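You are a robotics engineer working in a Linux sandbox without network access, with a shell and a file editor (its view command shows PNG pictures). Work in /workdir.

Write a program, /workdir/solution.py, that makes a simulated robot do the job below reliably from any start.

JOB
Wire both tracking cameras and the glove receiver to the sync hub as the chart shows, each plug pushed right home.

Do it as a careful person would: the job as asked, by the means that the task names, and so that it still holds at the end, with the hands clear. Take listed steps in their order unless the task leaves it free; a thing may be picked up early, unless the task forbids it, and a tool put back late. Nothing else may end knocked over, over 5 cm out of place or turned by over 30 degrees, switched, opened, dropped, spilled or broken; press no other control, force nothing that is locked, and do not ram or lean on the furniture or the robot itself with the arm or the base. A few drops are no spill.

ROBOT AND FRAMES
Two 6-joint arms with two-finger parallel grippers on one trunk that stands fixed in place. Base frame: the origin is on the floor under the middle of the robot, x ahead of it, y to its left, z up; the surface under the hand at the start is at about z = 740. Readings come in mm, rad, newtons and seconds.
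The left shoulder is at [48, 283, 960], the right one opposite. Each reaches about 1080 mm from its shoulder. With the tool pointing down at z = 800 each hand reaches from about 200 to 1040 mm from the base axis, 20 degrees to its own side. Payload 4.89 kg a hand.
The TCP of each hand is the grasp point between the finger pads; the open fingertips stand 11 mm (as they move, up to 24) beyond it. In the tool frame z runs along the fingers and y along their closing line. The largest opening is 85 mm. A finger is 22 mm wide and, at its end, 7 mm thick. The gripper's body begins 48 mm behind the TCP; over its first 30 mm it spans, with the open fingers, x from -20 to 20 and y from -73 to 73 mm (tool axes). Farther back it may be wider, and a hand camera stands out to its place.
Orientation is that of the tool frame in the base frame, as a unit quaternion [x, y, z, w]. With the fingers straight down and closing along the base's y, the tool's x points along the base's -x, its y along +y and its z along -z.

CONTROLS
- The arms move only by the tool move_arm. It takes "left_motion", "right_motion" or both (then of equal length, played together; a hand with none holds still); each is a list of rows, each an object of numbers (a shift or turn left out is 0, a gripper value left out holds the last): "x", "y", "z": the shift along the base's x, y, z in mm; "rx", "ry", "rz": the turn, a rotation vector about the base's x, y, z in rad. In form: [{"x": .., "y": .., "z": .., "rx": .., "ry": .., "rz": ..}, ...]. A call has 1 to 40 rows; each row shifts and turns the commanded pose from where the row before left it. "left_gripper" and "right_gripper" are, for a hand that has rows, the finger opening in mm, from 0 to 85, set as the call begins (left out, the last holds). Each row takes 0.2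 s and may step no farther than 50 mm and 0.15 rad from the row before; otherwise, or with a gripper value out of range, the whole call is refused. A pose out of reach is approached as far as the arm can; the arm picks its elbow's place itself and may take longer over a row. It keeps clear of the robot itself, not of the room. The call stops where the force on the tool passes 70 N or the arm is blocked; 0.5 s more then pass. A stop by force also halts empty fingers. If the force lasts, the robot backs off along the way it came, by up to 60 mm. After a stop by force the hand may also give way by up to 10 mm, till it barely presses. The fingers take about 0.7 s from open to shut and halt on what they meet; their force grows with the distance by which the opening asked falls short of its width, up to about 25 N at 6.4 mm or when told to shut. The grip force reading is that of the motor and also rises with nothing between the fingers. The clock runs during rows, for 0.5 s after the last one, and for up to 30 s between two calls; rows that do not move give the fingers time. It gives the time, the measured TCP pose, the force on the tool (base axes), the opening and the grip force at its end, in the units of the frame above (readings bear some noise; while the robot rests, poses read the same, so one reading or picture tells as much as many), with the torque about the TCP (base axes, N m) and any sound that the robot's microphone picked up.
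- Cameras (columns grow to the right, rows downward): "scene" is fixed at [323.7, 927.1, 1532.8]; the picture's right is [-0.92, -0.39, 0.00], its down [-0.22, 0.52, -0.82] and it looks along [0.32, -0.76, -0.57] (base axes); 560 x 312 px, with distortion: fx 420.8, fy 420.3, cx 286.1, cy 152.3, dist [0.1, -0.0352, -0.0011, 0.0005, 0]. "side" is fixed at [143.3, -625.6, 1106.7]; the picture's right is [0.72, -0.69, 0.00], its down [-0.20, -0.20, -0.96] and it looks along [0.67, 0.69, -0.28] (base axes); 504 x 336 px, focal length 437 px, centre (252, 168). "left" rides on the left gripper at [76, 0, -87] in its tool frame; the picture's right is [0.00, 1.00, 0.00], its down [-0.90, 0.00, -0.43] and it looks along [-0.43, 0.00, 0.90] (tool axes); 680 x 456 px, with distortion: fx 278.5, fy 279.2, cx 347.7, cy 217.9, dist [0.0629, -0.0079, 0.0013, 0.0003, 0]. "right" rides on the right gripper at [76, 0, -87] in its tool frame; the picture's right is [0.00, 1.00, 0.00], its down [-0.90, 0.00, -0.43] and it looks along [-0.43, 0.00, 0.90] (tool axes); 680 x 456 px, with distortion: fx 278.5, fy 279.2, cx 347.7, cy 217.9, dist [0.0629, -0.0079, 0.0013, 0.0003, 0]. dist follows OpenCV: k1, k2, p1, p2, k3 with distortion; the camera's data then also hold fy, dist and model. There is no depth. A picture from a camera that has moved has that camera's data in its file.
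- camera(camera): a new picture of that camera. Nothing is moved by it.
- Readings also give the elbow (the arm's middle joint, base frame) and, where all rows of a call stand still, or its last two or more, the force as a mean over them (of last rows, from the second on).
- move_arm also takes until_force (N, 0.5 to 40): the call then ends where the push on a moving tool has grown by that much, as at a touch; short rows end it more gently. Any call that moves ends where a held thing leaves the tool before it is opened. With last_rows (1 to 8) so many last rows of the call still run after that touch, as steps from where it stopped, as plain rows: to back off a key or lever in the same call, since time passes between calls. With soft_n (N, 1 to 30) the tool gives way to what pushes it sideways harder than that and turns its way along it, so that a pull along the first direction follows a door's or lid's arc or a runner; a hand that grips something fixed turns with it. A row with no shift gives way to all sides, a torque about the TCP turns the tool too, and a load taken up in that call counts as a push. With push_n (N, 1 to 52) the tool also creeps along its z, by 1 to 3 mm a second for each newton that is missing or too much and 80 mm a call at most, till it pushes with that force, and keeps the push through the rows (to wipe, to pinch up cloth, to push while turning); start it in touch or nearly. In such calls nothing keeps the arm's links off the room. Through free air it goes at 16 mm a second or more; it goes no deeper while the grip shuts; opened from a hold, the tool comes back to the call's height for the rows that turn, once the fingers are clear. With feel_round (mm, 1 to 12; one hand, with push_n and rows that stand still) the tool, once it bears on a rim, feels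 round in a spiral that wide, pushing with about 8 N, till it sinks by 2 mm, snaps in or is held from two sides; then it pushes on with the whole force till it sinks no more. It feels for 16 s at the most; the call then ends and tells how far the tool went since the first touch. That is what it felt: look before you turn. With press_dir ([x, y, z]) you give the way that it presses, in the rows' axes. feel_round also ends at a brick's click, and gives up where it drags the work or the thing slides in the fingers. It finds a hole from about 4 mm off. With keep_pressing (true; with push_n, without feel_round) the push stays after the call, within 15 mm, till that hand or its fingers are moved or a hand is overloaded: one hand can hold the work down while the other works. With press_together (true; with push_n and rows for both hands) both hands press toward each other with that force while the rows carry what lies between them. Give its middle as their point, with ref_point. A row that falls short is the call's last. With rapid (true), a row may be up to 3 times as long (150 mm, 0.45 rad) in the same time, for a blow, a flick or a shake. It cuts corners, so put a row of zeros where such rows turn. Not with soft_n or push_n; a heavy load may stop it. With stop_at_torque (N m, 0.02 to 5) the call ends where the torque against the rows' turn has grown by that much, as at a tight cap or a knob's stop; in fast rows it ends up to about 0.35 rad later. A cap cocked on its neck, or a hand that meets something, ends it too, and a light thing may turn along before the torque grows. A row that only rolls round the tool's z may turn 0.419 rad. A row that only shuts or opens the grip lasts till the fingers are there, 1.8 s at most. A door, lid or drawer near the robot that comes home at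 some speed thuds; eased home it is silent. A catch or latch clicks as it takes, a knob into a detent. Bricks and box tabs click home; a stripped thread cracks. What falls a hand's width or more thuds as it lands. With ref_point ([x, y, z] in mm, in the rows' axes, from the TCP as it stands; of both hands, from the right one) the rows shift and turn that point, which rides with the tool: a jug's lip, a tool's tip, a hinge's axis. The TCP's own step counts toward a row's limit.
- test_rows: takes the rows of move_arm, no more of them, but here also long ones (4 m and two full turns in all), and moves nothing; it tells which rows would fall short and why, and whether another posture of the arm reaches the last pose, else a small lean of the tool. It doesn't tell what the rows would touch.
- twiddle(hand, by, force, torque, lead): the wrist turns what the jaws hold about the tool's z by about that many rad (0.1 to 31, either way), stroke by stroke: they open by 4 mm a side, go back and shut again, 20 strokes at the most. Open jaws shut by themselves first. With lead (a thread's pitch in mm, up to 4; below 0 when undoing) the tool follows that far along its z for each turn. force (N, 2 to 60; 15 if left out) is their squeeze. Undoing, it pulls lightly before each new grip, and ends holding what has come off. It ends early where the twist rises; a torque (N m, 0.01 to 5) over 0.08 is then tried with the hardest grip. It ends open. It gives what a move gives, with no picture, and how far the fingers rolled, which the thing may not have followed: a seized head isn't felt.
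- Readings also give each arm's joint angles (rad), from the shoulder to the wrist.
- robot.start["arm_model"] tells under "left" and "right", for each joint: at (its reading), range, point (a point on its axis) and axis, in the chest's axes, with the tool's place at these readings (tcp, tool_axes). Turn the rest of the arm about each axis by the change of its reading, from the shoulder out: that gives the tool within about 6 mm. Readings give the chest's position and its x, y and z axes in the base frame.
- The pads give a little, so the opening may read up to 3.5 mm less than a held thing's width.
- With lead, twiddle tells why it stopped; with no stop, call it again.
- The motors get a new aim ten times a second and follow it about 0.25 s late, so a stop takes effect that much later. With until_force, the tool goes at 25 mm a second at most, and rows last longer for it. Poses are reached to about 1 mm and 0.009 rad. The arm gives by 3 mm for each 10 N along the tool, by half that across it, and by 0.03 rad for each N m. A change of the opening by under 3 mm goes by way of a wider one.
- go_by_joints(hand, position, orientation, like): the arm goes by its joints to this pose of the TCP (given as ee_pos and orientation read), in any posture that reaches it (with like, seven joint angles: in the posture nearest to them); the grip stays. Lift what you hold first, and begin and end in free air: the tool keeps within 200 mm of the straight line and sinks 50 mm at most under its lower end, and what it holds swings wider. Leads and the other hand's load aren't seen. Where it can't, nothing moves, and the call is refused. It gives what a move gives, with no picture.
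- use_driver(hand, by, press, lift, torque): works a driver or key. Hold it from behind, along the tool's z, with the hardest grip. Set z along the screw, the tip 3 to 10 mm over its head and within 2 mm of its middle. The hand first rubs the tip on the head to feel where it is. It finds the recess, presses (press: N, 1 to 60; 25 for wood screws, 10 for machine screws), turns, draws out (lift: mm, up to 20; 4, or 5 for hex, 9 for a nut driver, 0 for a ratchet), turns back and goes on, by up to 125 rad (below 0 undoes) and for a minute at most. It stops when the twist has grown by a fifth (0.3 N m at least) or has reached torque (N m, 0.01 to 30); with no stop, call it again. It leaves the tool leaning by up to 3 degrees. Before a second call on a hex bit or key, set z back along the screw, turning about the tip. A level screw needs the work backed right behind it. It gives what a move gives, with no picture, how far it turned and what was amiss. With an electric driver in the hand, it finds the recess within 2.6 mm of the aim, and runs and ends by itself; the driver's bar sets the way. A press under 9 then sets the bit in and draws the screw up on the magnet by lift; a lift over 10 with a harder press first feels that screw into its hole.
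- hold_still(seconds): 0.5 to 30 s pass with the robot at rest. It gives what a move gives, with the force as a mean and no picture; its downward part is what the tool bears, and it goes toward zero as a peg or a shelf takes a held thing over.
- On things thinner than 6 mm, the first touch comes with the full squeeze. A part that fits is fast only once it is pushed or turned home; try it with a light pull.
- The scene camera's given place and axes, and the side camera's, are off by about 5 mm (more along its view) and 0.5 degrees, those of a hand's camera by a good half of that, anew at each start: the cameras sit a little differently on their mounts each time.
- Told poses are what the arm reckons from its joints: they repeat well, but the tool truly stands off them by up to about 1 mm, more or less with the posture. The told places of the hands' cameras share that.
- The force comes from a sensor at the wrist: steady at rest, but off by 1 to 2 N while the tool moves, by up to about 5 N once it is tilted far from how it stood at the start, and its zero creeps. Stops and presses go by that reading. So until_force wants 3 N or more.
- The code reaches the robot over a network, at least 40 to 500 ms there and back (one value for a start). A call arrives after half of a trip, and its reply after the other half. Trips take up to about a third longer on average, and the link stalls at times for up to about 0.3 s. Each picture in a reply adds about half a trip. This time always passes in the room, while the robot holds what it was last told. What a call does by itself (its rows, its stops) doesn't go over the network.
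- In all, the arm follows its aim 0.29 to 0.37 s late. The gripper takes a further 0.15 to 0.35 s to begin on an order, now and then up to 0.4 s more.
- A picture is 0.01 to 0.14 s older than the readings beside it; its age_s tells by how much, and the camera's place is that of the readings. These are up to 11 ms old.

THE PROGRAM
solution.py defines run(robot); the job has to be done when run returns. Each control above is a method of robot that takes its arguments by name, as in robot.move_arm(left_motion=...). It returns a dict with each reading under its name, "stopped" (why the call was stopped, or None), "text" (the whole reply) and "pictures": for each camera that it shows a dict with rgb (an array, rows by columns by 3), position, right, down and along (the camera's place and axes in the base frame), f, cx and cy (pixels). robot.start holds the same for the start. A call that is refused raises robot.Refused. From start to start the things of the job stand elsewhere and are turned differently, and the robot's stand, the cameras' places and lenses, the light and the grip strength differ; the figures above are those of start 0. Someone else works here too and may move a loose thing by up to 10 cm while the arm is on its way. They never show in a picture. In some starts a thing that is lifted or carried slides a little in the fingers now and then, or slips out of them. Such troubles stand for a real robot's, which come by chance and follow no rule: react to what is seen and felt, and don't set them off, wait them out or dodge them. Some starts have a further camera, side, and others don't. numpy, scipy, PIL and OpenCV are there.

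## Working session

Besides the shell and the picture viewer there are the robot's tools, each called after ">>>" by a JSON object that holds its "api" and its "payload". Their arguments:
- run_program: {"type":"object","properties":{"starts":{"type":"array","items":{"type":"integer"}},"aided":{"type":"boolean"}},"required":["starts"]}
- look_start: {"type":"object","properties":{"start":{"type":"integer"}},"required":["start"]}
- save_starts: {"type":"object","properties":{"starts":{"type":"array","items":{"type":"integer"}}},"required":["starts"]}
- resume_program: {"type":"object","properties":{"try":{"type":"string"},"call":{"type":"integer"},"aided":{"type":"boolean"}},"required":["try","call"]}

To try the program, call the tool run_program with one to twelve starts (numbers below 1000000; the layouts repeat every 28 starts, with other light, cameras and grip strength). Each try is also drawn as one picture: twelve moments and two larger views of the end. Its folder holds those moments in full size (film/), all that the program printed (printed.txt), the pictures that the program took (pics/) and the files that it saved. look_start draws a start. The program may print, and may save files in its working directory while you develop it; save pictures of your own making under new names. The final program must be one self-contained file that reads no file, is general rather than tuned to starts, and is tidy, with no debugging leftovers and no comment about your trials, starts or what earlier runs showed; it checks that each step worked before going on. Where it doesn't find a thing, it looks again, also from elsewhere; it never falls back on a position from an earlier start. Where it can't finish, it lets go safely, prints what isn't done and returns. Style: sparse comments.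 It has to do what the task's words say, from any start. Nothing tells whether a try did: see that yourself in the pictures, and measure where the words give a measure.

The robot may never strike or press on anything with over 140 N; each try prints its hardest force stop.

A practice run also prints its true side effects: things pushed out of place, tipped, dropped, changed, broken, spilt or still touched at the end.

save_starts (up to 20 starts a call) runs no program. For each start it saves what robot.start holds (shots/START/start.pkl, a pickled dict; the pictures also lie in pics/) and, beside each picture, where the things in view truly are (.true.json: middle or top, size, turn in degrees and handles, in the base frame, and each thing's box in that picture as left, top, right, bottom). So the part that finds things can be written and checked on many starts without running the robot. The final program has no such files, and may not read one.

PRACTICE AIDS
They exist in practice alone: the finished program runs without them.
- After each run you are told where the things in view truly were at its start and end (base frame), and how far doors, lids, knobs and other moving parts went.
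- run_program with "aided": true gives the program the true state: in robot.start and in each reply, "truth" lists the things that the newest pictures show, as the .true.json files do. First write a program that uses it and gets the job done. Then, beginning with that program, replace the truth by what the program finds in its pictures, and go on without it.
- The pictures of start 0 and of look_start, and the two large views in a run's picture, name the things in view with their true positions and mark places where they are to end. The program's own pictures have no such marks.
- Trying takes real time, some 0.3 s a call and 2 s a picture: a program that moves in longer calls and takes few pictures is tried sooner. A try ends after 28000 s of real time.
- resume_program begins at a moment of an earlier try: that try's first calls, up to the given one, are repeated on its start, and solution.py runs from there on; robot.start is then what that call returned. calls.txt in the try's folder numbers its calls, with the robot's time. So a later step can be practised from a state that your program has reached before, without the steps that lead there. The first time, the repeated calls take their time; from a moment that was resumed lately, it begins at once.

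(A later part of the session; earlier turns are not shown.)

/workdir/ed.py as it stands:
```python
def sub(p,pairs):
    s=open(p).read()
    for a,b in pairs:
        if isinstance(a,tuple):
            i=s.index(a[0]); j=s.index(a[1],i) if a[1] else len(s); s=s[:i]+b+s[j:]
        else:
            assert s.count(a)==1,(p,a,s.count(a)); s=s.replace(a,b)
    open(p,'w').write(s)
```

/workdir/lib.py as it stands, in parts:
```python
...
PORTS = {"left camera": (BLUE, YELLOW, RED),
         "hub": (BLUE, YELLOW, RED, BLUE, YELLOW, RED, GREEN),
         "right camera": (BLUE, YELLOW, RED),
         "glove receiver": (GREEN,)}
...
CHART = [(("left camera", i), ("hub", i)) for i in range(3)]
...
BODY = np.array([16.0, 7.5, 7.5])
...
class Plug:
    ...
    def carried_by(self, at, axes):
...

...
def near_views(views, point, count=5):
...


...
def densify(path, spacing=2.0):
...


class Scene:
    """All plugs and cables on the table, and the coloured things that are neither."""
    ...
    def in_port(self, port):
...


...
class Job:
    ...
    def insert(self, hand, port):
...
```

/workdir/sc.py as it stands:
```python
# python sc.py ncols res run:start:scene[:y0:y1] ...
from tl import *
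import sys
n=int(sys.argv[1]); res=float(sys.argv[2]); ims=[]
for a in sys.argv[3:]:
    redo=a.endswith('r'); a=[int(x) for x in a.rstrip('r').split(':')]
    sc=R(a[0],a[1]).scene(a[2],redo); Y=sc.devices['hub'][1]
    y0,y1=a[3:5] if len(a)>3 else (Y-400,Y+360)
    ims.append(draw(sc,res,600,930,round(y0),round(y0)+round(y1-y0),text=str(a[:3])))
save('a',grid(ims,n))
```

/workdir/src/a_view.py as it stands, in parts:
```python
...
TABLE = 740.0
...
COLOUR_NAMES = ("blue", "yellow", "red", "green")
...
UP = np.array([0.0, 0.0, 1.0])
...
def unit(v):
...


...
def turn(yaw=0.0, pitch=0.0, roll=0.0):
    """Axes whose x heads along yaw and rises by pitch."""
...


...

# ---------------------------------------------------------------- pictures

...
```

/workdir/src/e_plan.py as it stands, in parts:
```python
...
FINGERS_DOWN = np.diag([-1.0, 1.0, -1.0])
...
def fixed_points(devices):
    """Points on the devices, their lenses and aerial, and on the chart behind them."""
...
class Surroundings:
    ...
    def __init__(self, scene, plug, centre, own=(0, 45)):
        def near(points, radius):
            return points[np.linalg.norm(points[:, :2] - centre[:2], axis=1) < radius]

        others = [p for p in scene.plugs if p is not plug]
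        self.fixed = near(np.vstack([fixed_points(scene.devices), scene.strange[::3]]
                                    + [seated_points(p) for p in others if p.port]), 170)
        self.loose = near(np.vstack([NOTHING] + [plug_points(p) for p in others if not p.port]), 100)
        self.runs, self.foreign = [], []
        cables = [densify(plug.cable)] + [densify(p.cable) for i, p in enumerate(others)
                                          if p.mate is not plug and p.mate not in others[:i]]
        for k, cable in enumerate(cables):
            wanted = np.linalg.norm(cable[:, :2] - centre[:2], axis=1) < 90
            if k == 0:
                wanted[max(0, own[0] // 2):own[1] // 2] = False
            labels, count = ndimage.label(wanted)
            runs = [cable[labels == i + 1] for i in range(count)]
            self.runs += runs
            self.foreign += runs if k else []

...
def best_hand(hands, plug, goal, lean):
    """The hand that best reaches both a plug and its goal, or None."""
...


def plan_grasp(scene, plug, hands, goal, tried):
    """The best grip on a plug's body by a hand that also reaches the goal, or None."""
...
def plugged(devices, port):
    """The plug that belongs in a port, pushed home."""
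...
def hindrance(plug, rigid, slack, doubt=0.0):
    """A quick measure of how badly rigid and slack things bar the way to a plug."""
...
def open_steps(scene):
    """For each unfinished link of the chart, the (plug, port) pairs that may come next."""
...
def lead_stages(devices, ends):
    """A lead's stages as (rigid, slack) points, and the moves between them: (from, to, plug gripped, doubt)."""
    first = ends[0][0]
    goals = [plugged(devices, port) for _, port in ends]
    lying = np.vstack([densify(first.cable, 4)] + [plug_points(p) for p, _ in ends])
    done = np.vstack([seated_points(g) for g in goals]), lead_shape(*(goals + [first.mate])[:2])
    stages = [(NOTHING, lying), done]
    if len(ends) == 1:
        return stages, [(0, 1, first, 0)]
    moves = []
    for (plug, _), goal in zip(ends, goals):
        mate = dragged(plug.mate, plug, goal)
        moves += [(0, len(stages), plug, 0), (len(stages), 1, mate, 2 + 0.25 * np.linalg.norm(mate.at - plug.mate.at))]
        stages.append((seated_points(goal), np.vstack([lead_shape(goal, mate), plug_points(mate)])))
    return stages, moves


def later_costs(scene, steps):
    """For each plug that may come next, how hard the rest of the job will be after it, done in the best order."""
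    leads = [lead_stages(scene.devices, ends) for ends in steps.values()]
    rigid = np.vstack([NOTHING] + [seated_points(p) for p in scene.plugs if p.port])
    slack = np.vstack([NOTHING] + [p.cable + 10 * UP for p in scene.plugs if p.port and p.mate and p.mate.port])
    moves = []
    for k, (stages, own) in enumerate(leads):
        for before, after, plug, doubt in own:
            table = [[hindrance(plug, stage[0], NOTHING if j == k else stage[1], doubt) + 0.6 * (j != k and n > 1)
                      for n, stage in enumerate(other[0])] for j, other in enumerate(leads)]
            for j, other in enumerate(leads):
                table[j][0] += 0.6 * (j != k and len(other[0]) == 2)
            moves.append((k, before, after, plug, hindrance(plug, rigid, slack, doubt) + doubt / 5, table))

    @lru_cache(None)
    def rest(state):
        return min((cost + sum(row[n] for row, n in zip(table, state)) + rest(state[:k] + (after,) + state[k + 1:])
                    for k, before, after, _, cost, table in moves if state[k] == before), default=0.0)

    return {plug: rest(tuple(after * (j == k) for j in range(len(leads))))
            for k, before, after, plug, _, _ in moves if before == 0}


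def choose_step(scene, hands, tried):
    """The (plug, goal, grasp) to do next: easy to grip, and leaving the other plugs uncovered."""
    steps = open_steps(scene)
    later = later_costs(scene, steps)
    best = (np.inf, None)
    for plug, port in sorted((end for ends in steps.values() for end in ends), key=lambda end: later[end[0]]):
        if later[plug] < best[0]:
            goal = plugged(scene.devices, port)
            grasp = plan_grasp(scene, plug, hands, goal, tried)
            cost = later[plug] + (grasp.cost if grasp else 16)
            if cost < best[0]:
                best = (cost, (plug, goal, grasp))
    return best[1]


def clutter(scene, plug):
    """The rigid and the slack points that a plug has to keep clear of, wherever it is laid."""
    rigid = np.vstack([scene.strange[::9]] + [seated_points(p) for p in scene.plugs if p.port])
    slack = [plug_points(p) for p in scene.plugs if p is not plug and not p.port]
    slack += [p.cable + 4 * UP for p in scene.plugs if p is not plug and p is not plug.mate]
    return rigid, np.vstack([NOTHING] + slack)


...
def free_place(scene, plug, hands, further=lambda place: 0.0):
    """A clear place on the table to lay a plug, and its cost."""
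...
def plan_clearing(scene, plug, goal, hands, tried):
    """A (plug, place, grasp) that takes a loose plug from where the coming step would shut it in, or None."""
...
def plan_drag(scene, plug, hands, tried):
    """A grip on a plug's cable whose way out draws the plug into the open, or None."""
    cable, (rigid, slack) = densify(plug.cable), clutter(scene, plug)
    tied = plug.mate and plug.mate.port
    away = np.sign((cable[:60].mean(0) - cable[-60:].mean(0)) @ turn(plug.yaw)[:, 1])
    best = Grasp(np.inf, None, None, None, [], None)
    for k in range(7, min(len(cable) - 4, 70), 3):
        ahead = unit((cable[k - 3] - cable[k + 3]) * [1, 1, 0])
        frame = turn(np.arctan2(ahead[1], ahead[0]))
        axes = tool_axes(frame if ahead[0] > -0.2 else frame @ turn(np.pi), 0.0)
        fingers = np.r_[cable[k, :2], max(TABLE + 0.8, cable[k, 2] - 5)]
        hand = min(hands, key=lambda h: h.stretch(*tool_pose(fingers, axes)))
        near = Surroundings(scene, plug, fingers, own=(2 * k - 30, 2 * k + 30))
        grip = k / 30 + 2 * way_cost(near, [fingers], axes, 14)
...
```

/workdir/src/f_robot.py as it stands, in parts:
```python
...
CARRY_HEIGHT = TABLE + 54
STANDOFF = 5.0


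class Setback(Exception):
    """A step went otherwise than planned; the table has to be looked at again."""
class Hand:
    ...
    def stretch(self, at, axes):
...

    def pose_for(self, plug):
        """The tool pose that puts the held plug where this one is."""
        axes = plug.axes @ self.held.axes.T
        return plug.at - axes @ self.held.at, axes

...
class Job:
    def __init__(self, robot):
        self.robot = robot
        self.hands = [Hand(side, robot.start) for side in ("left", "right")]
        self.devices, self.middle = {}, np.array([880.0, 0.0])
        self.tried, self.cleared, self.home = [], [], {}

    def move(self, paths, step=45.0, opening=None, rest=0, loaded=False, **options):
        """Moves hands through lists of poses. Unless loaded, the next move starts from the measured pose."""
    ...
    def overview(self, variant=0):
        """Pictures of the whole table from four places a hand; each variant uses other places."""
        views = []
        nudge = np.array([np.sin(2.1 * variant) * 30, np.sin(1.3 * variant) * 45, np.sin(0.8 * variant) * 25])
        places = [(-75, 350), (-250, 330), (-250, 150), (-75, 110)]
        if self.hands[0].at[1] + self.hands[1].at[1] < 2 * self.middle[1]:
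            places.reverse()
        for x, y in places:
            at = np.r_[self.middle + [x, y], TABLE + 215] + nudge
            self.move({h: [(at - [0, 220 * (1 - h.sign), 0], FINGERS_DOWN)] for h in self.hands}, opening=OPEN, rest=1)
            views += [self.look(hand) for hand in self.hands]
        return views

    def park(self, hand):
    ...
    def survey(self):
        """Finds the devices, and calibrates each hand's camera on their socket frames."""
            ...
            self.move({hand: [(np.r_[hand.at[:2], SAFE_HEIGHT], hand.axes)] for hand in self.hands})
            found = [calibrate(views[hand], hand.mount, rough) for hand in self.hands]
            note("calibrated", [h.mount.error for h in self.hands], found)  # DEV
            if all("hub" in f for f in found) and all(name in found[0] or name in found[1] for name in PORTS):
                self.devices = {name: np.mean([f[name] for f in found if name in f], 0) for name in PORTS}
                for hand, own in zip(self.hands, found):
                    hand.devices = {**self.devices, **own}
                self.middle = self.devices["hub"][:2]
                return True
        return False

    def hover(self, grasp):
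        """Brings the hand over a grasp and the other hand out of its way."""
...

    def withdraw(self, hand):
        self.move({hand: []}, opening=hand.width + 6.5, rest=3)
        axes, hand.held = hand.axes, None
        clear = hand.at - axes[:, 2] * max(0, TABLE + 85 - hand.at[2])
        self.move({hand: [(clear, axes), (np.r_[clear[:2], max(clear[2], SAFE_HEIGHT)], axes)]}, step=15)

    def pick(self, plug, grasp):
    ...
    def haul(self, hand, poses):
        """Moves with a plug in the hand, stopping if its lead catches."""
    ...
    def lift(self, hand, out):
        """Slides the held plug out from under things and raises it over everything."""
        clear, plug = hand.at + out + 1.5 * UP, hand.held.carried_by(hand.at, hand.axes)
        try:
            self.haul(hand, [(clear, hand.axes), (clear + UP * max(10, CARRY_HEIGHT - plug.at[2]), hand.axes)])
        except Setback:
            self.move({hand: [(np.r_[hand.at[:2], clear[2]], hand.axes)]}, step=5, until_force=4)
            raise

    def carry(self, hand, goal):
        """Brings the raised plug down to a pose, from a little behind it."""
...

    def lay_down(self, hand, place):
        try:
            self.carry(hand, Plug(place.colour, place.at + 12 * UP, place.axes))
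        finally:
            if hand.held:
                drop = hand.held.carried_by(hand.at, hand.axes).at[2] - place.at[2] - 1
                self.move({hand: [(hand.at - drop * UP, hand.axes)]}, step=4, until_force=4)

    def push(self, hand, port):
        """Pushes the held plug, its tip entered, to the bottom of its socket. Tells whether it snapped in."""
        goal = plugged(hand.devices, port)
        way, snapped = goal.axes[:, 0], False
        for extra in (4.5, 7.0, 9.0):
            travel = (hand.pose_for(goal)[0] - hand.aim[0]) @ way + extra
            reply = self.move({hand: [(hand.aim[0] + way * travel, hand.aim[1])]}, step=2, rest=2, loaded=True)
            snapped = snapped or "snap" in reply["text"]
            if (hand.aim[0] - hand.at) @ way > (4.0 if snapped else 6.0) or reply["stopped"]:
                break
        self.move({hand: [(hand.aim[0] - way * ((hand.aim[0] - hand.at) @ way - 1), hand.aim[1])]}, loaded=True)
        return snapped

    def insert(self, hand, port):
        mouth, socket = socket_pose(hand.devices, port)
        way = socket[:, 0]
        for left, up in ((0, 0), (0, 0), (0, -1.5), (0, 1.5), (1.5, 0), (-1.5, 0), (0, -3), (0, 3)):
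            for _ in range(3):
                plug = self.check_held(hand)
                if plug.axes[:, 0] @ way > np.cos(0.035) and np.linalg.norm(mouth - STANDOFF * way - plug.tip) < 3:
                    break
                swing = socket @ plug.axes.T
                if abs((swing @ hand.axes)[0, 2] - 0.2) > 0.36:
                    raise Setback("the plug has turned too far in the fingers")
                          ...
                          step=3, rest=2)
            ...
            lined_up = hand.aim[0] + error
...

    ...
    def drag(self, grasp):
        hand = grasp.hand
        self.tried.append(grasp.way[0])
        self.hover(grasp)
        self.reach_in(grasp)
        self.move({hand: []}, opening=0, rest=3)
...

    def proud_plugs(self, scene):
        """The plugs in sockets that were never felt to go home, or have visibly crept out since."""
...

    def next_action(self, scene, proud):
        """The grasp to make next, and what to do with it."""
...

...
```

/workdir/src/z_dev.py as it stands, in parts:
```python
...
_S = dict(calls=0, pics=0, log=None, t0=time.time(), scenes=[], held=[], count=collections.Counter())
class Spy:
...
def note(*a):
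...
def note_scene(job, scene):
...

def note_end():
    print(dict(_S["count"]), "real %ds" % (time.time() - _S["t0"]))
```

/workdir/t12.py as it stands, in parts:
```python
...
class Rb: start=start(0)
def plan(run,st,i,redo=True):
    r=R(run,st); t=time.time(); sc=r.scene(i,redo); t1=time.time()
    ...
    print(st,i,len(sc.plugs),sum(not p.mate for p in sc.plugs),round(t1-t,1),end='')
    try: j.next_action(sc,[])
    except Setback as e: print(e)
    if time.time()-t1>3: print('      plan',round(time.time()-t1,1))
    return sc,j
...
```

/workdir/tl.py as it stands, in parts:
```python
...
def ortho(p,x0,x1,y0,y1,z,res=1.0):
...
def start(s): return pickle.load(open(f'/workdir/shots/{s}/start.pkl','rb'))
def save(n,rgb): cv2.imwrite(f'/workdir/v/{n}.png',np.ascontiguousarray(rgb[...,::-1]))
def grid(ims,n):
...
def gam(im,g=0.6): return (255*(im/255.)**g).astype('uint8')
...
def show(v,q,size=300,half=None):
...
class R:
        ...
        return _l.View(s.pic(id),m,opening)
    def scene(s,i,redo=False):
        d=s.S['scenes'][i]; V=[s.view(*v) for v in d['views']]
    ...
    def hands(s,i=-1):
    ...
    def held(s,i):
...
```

View /workdir/v/a.png

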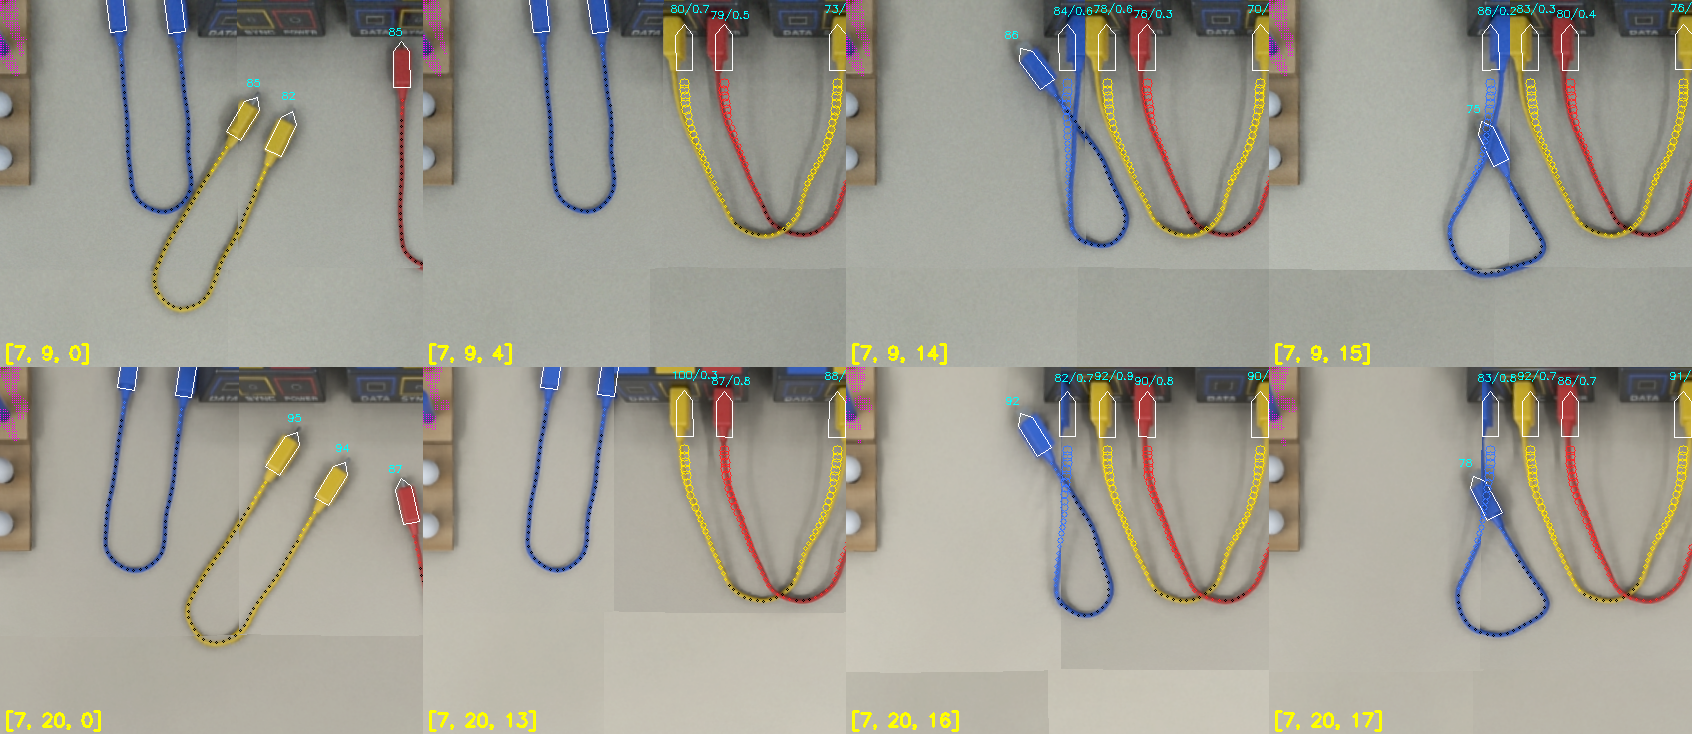

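```bash
cd /workdir && cp -r src src_run7 && python - <<'E'
from ed import sub
sub('src/e_plan.py',[
("""and the moves between them: (from, to, plug gripped, doubt).\"\"\"""","""and the moves between: (from, to, plug gripped, doubt, cost).\"\"\""""),
("return stages, [(0, 1, first, 0)]","return stages, [(0, 1, first, 0, 0)]"),
("""        moves += [(0, len(stages), plug, 0), (len(stages), 1, mate, 2 + 0.25 * np.linalg.norm(mate.at - plug.mate.at))]
""","""        doubt = 2 + 0.25 * np.linalg.norm(mate.at - plug.mate.at)
        crossed = (goal.at[1] - plug.mate.at[1]) * (1 if plug is first else -1) < 0
        moves += [(0, len(stages), plug, 0, 0), (len(stages), 1, mate, doubt, doubt / 5 + 22 * crossed)]
"""),
("for before, after, plug, doubt in own:","for before, after, plug, doubt, cost in own:"),
("hindrance(plug, rigid, slack, doubt) + doubt / 5, table))","cost + hindrance(plug, rigid, slack, doubt), table))"),
(("def choose_step(","def clutter("),'''def ranked_steps(scene, hands, tried):
    """Each (plug, goal, grasp or None) that may come next: first those easy to grip that leave the rest uncovered."""
    steps = open_steps(scene)
    costs, grasps = later_costs(scene, steps), {}
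    goals = {plug: plugged(scene.devices, port) for ends in steps.values() for plug, port in ends}
    while costs:
        plug = min(costs, key=costs.get)
        if plug in grasps:
            del costs[plug]
            yield plug, goals[plug], grasps[plug]
        else:
            grasps[plug] = plan_grasp(scene, plug, hands, goals[plug], tried)
            costs[plug] += grasps[plug].cost if grasps[plug] else 16


def hidden_mates(scene):
    """Stand-ins for the plugs that are not seen, at the far ends of their cables."""
    for plug in scene.plugs:
        if not plug.mate and len(plug.cable) > 35:
            way = plug.cable[-1] - plug.cable[-5]
            axes = turn(np.arctan2(way[1], way[0]))
            mate = Plug(plug.colour, np.r_[plug.cable[-1, :2], TABLE + BODY[2]] + 35 * axes[:, 0], axes)
            mate.mate, mate.cable = plug, plug.cable[::-1]
            yield mate


'''),
("""    cable, (rigid, slack) = densify(plug.cable), clutter(scene, plug)
""","""    cable, (rigid, slack) = densify(plug.cable), clutter(scene, plug)
    rigid = np.vstack([rigid, fixed_points(scene.devices)])
    rigid = rigid[np.linalg.norm(rigid - plug.at, axis=1) < 200]
"""),
("if p.mate is not plug and p.mate not in others[:i]]","if p is not plug.mate and p.mate not in others[:i]]"),
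])
sub('src/f_robot.py',[
("""    def pose_for(self, plug):""","""    def viewpoint(self, at):
        \"\"\"A pose with the fingers down, drawn in to where the raised arm reaches with ease.\"\"\"
        excess = max(0.0, self.stretch(at, FINGERS_DOWN) - HIGH_REACH)
        return at - excess * np.r_[unit(at[:2] - self.base), 0], FINGERS_DOWN

    def pose_for(self, plug):"""),
("{h: [(at - [0, 220 * (1 - h.sign), 0], FINGERS_DOWN)] for h in self.hands}","{h: [h.viewpoint(at - [0, 220 * (1 - h.sign), 0])] for h in self.hands}"),
("self.tried, self.cleared, self.home = [], [], {}","self.tried, self.cleared, self.home, self.unfinished = [], [], {}, CHART"),
("""    def withdraw(self, hand):
""","""    def withdraw(self, hand):
        \"\"\"Sets down what the hand still holds, lets go and rises.\"\"\"
        if hand.held:
            drop = hand.held.carried_by(hand.at, hand.axes).at[2] - TABLE - BODY[2] - 1
            self.move({hand: [(hand.at - drop * UP, hand.axes)]}, step=4, until_force=4)
"""),
("""        try:
            self.haul(hand, [(clear, hand.axes), (clear + UP * max(10, CARRY_HEIGHT - plug.at[2]), hand.axes)])
        except Setback:
            self.move({hand: [(np.r_[hand.at[:2], clear[2]], hand.axes)]}, step=5, until_force=4)
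            raise
""","""        self.haul(hand, [(clear, hand.axes), (clear + UP * max(10, CARRY_HEIGHT - plug.at[2]), hand.axes)])
"""),
(("    def lay_down(self","    def push(self"),"""    def lay_down(self, hand, place):
        self.carry(hand, Plug(place.colour, place.at + 12 * UP, place.axes))

"""),
("""loaded=True)
        return snapped
""","""loaded=True)
        hand.held = None
        return snapped
"""),
("((0, 0), (0, 0), (0, -1.5), (0, 1.5), (1.5, 0), (-1.5, 0), (0, -3), (0, 3))","((0, 0), (0, -2), (0, 2), (0, -4), (0, 4), (2, 0), (-2, 0), (0, -6), (0, 6))"),
(("    def next_action(self",None),'''    def actions(self, scene):
        """What can be done next, best first, as a grasp and what to do with it."""
        for plug in (p for p in scene.plugs if p.port and p.port not in self.home):
            note("PUSH HOME", plug.port, plug.gap)  # DEV
            yield plan_grasp(scene, plug, self.hands, plug, self.tried), partial(self.push_home, plug)
        for plug, goal, grasp in ranked_steps(scene, self.hands, self.tried):
            if grasp and self.cleared.count(goal.port) < 2:
                clearing = plan_clearing(scene, plug, goal, self.hands, self.tried)
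                if clearing:
                    self.cleared.append(goal.port)
                    plug, goal, grasp = clearing
            elif not grasp:
                goal = free_place(scene, plug, self.hands, lambda p: 20 * (not best_hand(self.hands, p, goal, 0.26)))[1]
                grasp = goal and plan_grasp(scene, plug, self.hands, goal, self.tried)
            note_step(plug, goal, grasp)  # DEV
            yield grasp, partial(self.transfer, scene, plug, goal)
            yield plan_drag(scene, plug, self.hands, self.tried), self.drag
        for plug in hidden_mates(scene):
            note("HIDDEN", plug.at)  # DEV
            yield plan_drag(scene, plug, self.hands, self.tried), self.drag

    def advance(self, variant):
        """Looks at the table and does the best next step, if any is left."""
        scene = Scene(self.overview(variant), self.devices, self.plugs)
        note_scene(self, scene)  # DEV
        self.take_stock(scene)
        if not self.unfinished:
            return
        grasp, action = next((choice for choice in self.actions(scene) if choice[0]), (None, None))
        if not grasp:
            raise Setback("no loose plug can be reached")
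        try:
            action(grasp)
        except Setback:
            self.tried.append(grasp.way[0])
            raise
        finally:
            self.withdraw(grasp.hand)

    def work(self):
        variant = fruitless = most = 0
        while self.unfinished and fruitless < PATIENCE:
            try:
                self.advance(variant)
            except (Setback, ValueError, IndexError, self.robot.Refused) as trouble:
                note_trouble(trouble)  # DEV
                print(f"Looking again: {trouble}.")
                variant += 1
            fruitless, most = 0 if len(self.home) > most else fruitless + 1, max(most, len(self.home))


def run(robot):
    robot = Spy(robot)  # DEV
    job = Job(robot)
    try:
        job.survey()
        job.work()
        job.move({hand: [job.park(hand)] for hand in job.hands})
    except (Setback, robot.Refused) as trouble:
        print(f"Stopped: {trouble}.")
    for a, b in job.unfinished:
        print(f"Not done: the {COLOUR_NAMES[PORTS[a[0]][a[1]]]} lead from the {a[0]} to the {b[0]}.")
    if not job.unfinished:
        print("All seven leads are plugged in.")
    note_end()  # DEV
'''),
(("    def proud_plugs(","    def actions("),'''    def take_stock(self, scene):
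        """A plug counts as home if it was felt to go there and has not visibly crept out since."""
        for port, gap in list(self.home.items()):
            plug = scene.in_port(port)
            if not plug or plug.gap > (2.4 if gap is None else gap + 1.0):
                del self.home[port]
            elif gap is None:
                self.home[port] = plug.gap
        self.plugs = scene.plugs
        self.unfinished = [(a, b) for a, b in CHART if a not in self.home or b not in self.home
                           or scene.in_port(a).mate not in (None, scene.in_port(b))]

'''),
("self.tried, self.cleared, self.home, self.unfinished = [], [], {}, CHART","self.plugs, self.home, self.unfinished = [], {}, CHART\n        self.tried, self.cleared = [], []"),
("""                return True
        return False
""","""                return
        raise Setback("the devices were not found")
"""),
("STANDOFF = 5.0\n","STANDOFF = 5.0\nHIGH_REACH = 830.0\nPATIENCE = 16\n"),
("""        self.tried.append(grasp.way[0])
        self.hover(grasp)
""","""        note("DRAG", grasp.way, grasp.out, grasp.cost)  # DEV
        self.tried.append(grasp.way[0])
        self.hover(grasp)
"""),
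])
sub('src/z_dev.py',[("def note_end():",'''def note_step(plug, goal, grasp):
    if not grasp:
        return note("BLOCKED", COLOUR_NAMES[plug.colour], plug.at)
    note("STEP" if goal.port else "MOVE", COLOUR_NAMES[plug.colour], plug.at, round(np.degrees(plug.yaw)), goal.port or goal.at, (grasp.hand.side[0], round(float(grasp.cost), 1), grasp.opening, (grasp.way - plug.at) @ turn(plug.yaw), (grasp.out @ turn(plug.yaw))[:2].round()))


def note_trouble(trouble):
    import traceback
    note("SETBACK", trouble)
    if not isinstance(trouble, Setback):
        print(traceback.format_exc())


def note_end():'''),
('"real %ds" % (time.time() - _S["t0"]))','"real %ds" % (time.time() - _S["t0"]), __import__("resource").getrusage(0).ru_maxrss // 1000, "MB")')])
sub('t12.py',[("""    try: j.next_action(sc,[])
    except Setback as e: print(e)
""","""    j.home={p.port:0 for p in sc.plugs if p.port}
    g,a=next((c for c in j.actions(sc) if c[0]),(None,None))
    if not g: print('nothing')
    elif a==j.drag: print('   drag',g.way,g.out,g.cost)
"""),("redo=True","redo=False")])
E
sh build.sh; python t12.py 7:9:0 7:9:4 7:20:0 7:20:13 7:9:14 7:22:0 7:22:0 7:4:12 7:12:13 7:12:14; grep -n "def hands" -A3 tl.py; python t12.py 6:3:17
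```

```text
9 0 14 0 0.7    STEP red [867.46 118.42 747.5 ] 1 ('left camera', 2) ('l', 0.1, 25, ([[-2.  ,  0.  , -4.58]]), ([-2., -0.]))
9 4 14 0 0.6    STEP red [ 803.92 -163.22  747.5 ] -11 ('hub', 5) ('r', 0.1, 25, ([[-2.  , -0.  , -4.58]]), ([-2.,  0.]))
20 0 14 0 0.6    STEP yellow [849.66 325.82 747.5 ] -33 ('left camera', 1) ('l', 0.1, 25, ([[-2.  ,  0.  , -4.58]]), ([-2.,  0.]))
20 13 14 0 0.6    STEP green [748.47 -17.82 747.5 ] -13 ('hub', 6) ('l', 7.0, 25, ([[-36.  ,  -9.  ,8.83], [-36.  ,0.  ,8.83], [-36.  ,0.  ,  -3.07], [ -6.  ,0.  ,  -3.07]]), ([-70.,  -0.]))
9 14 14 0 0.6    BLOCKED blue [866.62 308.26 748.14]
   drag [[799.44 258.52 740.8 ]] [-128.17  -19.95    0.  ] 3.7236893475759034
22 0 14 0 0.6    STEP yellow [783.6  -85.68 747.5 ] 24 ('hub', 4) ('r', 0.1, 25, ([[-2.  ,  0.  , -4.58]]), ([-2.,  0.]))
22 0 14 0 0.6    STEP yellow [783.6  -85.68 747.5 ] 24 ('hub', 4) ('r', 0.1, 25, ([[-2.  ,  0.  , -4.58]]), ([-2.,  0.]))
4 12 14 0 0.6    STEP green [ 814.06 -190.64  747.91] -30 ('hub', 6) ('r', 4.7, 25, ([[ -5.72, -32.  ,9.98], [ -5.72,  -0.  ,9.98], [ -6.13,  -0.  ,  -4.41]]), ([-2., -0.]))
12 13 14 0 0.6    BLOCKED blue [795.39 -28.23 748.92]
   drag [[725.32 -86.52 740.8 ]] [30.23 26.2   0.  ] 2.2333333333333334
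12 14 13 1 0.6    STEP blue [826.8  -12.44 751.7 ] 60 ('right camera', 0) ('r', 2.0, 25, ([[ 0.01,  0.  , -3.23]]), ([-2., -0.]))
82:    def hands(s,i=-1):
83-        H=[_l.Hand(h,start(0)) for h in('left','right')]
84-        for h,(e,d) in zip(H,s.S['scenes'][i]['hands']): h.mount.error,h.devices=e,d
85-        return H
3 17 14 0 0.6    BLOCKED yellow [869.47 162.18 747.69]
    BLOCKED yellow [ 870.64 -188.21  747.4 ]
   drag [[ 717.   -149.31  740.8 ]] [ -3.25 108.12   0.  ] 15.35027097437613
```

```bash
cd /workdir && cat > t15.py <<'E'
from tl import *
from lib import *
import lib
for st,i in ((9,4),(20,13)):
    r=R(7,st); sc=r.scene(i); H=r.hands()
    for p,g,gr in ranked_steps(sc,H,[]):
        if p.colour==0 and p.at[1]>250:
            print(st,p.at,g.port,gr and gr.cost)
            d=plan_drag(sc,p,H,[]); print('  ',d and (d.way,d.out,d.cost))
E
python t15.py; python sc.py 1 0.5 7:22:0
```

```text
9 [916.51 322.23 747.5 ] ('hub', 0) None
   (array([[869.08, 316.55, 740.8 ]]), array([-69.36,  -9.44,   0.  ]), np.float64(1.7333333333333332))
9 [917.27 374.75 747.5 ] ('left camera', 0) 0.05714285714285714
   (array([[875.5 , 370.77, 741.7 ]]), array([-27.97, -22.75,   0.  ]), np.float64(0.9544435884261311))
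20 [919.94 413.09 747.5 ] ('hub', 0) None
   (array([[878.36, 418.45, 741.1 ]]), array([-49.59,   6.39,   0.  ]), np.float64(1.5035046781332948))
20 [926.25 464.46 747.5 ] ('left camera', 0) 0.05714285714285714
   (array([[885.02, 470.46, 740.8 ]]), array([-32.24, -16.14,   0.  ]), np.float64(0.9544435884261311))
```

View /workdir/v/a.png

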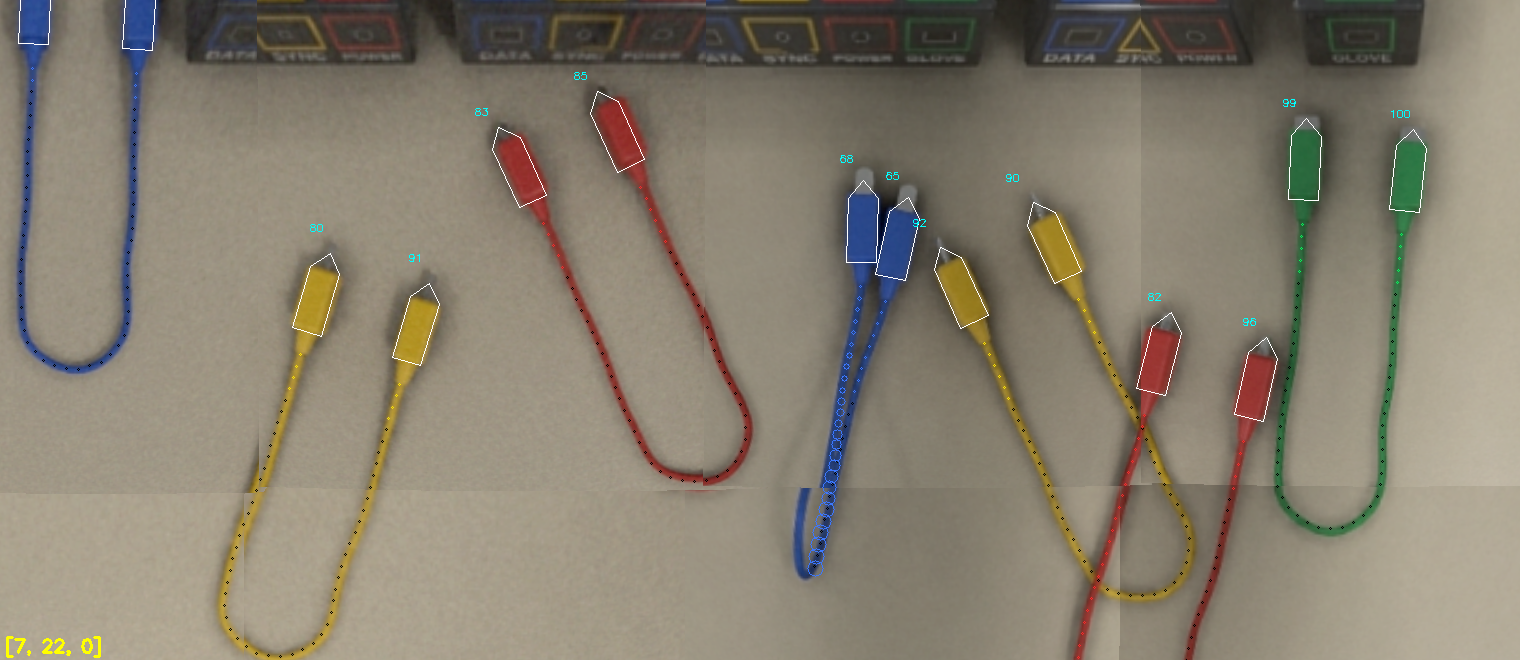

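```bash
cd /workdir && cat > zm.py <<'E'
# python zm.py run:start:scene:colour  zoomed views of loose plugs
from tl import *
from lib import *
import sys
ims=[]
for a in sys.argv[1:]:
    run,st,i,c=map(int,a.split(':')); sc=R(run,st).scene(i)
    for p in sc.plugs:
        if p.colour==c and not p.port:
            print(p.at,np.degrees(Rot.from_matrix(p.axes).as_euler('ZYX')),p.support)
            V=near_views(sc.views,p.at,5); ims+=[show(v,p,280) for v in V]+[np.zeros((280,280,3),'uint8')]*(5-len(V))
save('a',grid(ims,5))
E
python zm.py 7:22:0:0; ls shots | tr '\n' ' '; cat shots/22/pics/*scene.true.json | python -c "
import json,sys
d=json.load(sys.stdin)
for t in (d if isinstance(d,list) else d.get('things',d)): print(t)" | grep -i "blue\|data" | cut -c1-300
```

```text
[923.86 377.81 747.5 ] [-1.75  0.    0.  ] 0.9655172413793104
[921.23 325.61 747.5 ] [-2.4  0.   0. ] 0.7674418604651163
[814.8  -36.14 747.5 ] [-1.37  0.    0.  ] 0.6878306878306878
[806.8  -53.79 747.5 ] [-12.57   0.     0.  ] 0.6580310880829016
0 1 10 11 12 13 14 15 16 17 18 19 2 20 21 22 23 24 25 26 27 3 4 5 6 7 8 9 {'name': 'blue data lead', 'centre': [817.0, 357.0, 743.0], 'corners': [[755.0, 379.0, 742.0], [750.0, 342.0, 742.0], [896.0, 327.0, 747.0], [898.0, 379.0, 747.0]], 'top_z': 747.0, 'box': [136, 245, 228, 285]}
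{'name': 'blue plug', 'centre': [924.0, 378.0, 747.0], 'size': [15.0, 15.0, 56.0], 'yaw': -92.0, 'tilt': 90, 'foot_top_z': [740.0, 755.0], 'box': [109, 249, 139, 265]}
{'name': 'blue plug', 'centre': [922.0, 326.0, 747.0], 'size': [15.0, 15.0, 56.0], 'yaw': -92.0, 'tilt': 90, 'foot_top_z': [740.0, 755.0], 'box': [135, 237, 162, 251]}
{'name': 'blue data lead', 'centre': [710.0, -25.0, 757.0], 'corners': [[639.0, -11.0, 763.0], [639.0, -11.0, 763.0], [784.0, -49.0, 748.0], [791.0, -36.0, 748.0]], 'top_z': 789.0, 'box': [302, 186, 362, 209]}
{'name': 'blue plug', 'centre': [817.0, -37.0, 748.0], 'size': [15.0, 15.0, 56.0], 'yaw': 178.0, 'tilt': 89, 'foot_top_z': [740.0, 756.0], 'box': [282, 188, 303, 197]}
{'name': 'blue plug', 'centre': [809.0, -54.0, 747.0], 'size': [15.0, 15.0, 56.0], 'yaw': -28.0, 'tilt': 90, 'foot_top_z': [740.0, 755.0], 'box': [289, 186, 308, 196]}
```

View /workdir/v/a.png

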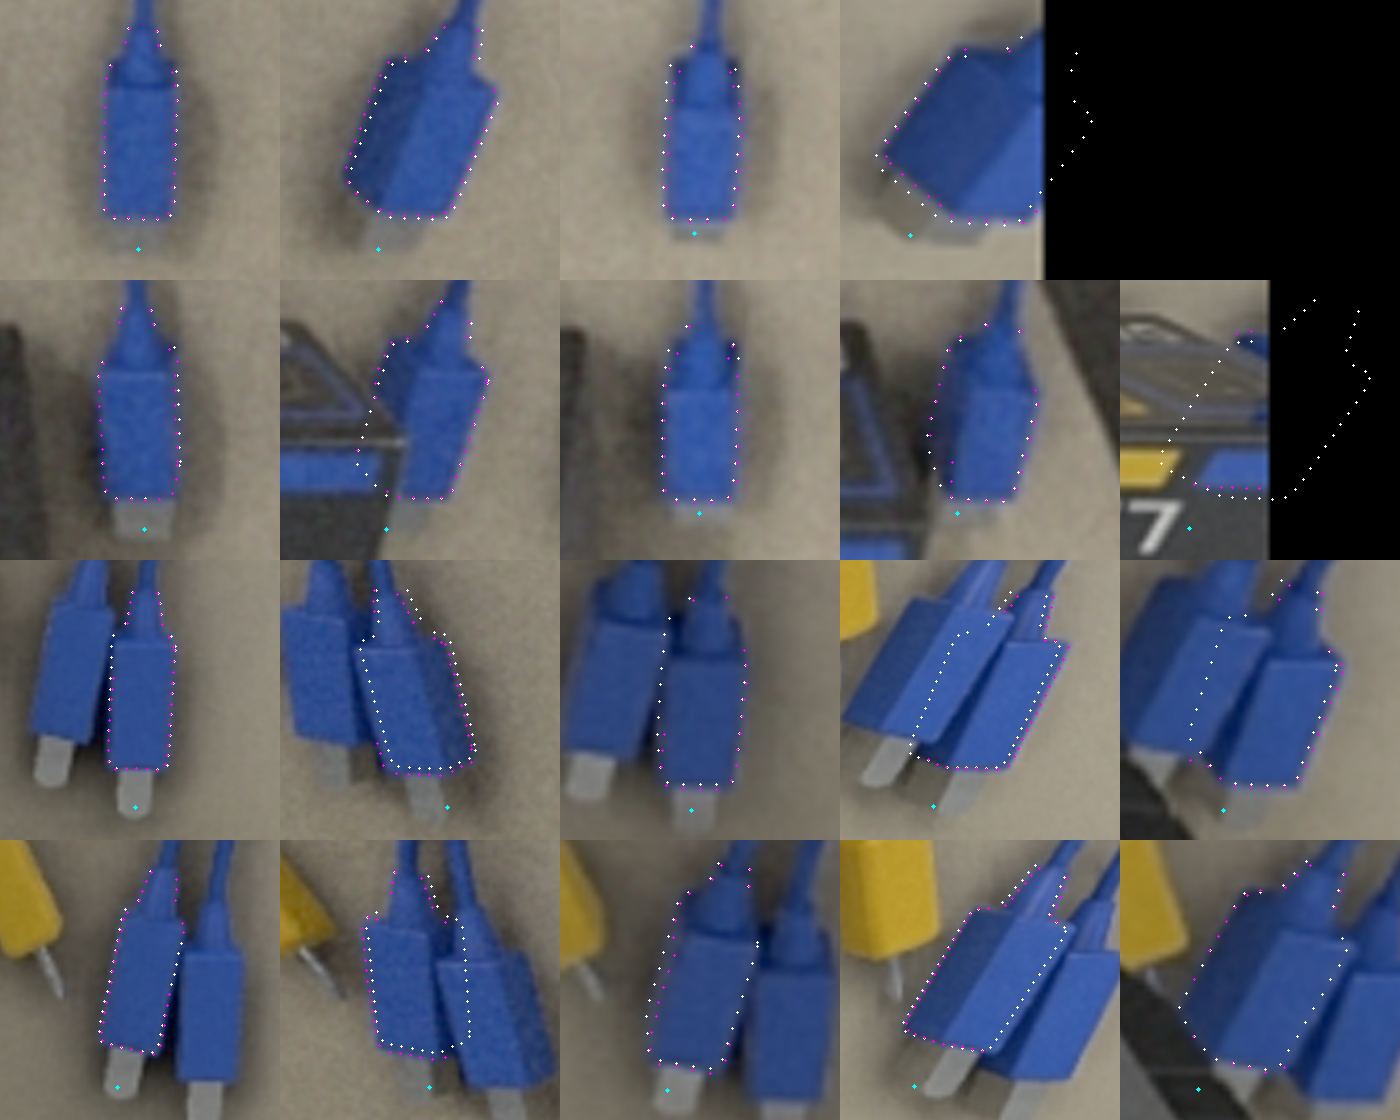

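```bash
cd /workdir && python - <<'E'
import json,glob,numpy as np
for s in range(28):
    seen={}
    for f in glob.glob(f'shots/{s}/pics/*.true.json'):
        d=json.load(open(f))
        for t in (d if isinstance(d,list) else d.get('things',d)):
            seen[(t['name'],tuple(t['centre']) if 'centre' in t else 0)]=t
    print(s,[(t['name'][0],int(t['centre'][0]),int(t['centre'][1]),int(t['yaw']+90))+((t['tilt'],t['centre'][2]) if abs(t['tilt']-90)>1 or t['centre'][2]>748 else ()) for t in seen.values() if t['name']=='blue plug' or ('plug' in t['name'] and (abs(t['yaw']+90)>35 or t['centre'][2]>748))],[(t['name'],t['top_z']) for t in seen.values() if 'lead' in t['name'] and t.get('top_z',0)>752])
E
python - <<'E'
import sys; sys.path.insert(0,'/workdir')
from tl import *
ims=[]
for s in range(28):
    p=start(s)['pictures']['right']
    im=gam(ortho(p,580,920,-470,60,746,1.6),.8); im=np.ascontiguousarray(im); cv2.putText(im,str(s),(3,205),0,.6,(255,255,0),2); ims.append(im)
save('a',grid(ims,6))
E
```

```text
0 [('b', 758, 283, -29), ('b', 733, 237, -29), ('b', 779, -38, 4), ('b', 782, -90, 2)] []
1 [('b', 858, 333, -34), ('b', 828, 290, -34), ('b', 760, 28, 3, 88, 748.0), ('b', 762, -28, 2)] []
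2 [('b', 836, 285, -30), ('b', 811, 240, -30), ('b', 850, -32, 24), ('b', 866, -81, 27), ('y', 790, -134, 4, 87, 749.0)] []
3 [('b', 709, 250, 19), ('b', 726, 201, 19), ('b', 842, -31, 15), ('b', 855, -81, 15)] []
4 [('b', 684, 255, -6), ('b', 678, 203, -6), ('b', 788, 20, 18), ('b', 805, -29, 18)] []
5 [('b', 841, 398, -22), ('b', 822, 350, -22), ('b', 770, 100, 8), ('b', 774, 27, 4)] []
6 [('b', 841, 280, 5), ('b', 845, 228, 5), ('b', 779, -84, 0), ('b', 779, -136, 0)] []
7 [('b', 818, 375, 8), ('b', 824, 324, 8), ('b', 839, -14, -17), ('b', 832, -35, -6)] []
8 [('b', 849, 372, -18), ('b', 832, 322, -18), ('b', 818, 20, 0), ('b', 818, -32, 0)] []
9 [('b', 919, 375, 6), ('b', 919, 323, 7), ('b', 790, 39, 2), ('b', 792, -13, 2)] []
10 [('b', 818, 322, 37), ('b', 850, 281, 37), ('b', 846, 29, 17), ('b', 861, -20, 17)] [('blue data lead', 758.0)]
11 [('b', 773, 436, 24), ('b', 796, 397, 21), ('b', 809, 105, -2), ('b', 807, 57, -4)] []
12 [('b', 906, 404, -17), ('b', 891, 354, -17), ('b', 786, 21, 19), ('b', 797, -25, 22, 86, 748.0)] []
13 [('b', 909, 396, -29), ('b', 883, 351, -29), ('b', 831, 21, 3), ('b', 834, -31, 3)] []
14 [('b', 822, 327, -21), ('b', 803, 279, -21), ('b', 830, -27, 6), ('b', 835, -79, 6)] []
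15 [('b', 939, 379, 4), ('b', 939, 327, 4), ('b', 836, 36, 5), ('b', 848, -1, 10)] []
16 [('b', 701, 299, 17), ('b', 716, 249, 17), ('b', 760, 13, 6), ('b', 765, -39, 6)] []
17 [('b', 875, 381, 7), ('b', 881, 329, 7), ('b', 868, 38, -12), ('b', 857, -12, -12)] []
18 [('b', 780, 408, 10), ('b', 789, 356, 10), ('b', 851, 64, 17), ('b', 866, 14, 17)] [('blue data lead', 762.0)]
19 [('b', 766, 371, 23), ('b', 786, 323, 23), ('b', 839, 72, 27), ('b', 862, 25, 27)] [('red power lead', 759.0)]
20 [('b', 928, 465, -8), ('b', 921, 414, -8), ('b', 828, 116, 8), ('b', 835, 65, 8)] []
21 [('b', 918, 369, -18), ('b', 901, 320, -18), ('b', 761, 9, 11), ('b', 770, -42, 11)] []
22 [('b', 924, 378, -2), ('b', 922, 326, -2), ('b', 817, -37, 268), ('b', 809, -54, 62)] [('blue data lead', 789.0)]
23 [('b', 836, 302, -14), ('b', 824, 252, -14), ('b', 828, -38, -28), ('b', 804, -84, -28)] []
24 [('b', 783, 323, -3), ('b', 769, 277, -4), ('b', 839, 15, 4), ('b', 840, -30, 3)] []
25 [('b', 753, 450, 23), ('b', 773, 402, 23), ('b', 831, 121, 19), ('b', 847, 71, 19)] []
26 [('b', 836, 341, 18), ('b', 852, 292, 18), ('b', 773, 18, -5), ('b', 769, -34, -5)] []
27 [('b', 759, 227, -23), ('b', 739, 179, -23), ('b', 851, -21, 19), ('b', 868, -70, 19)] []
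```

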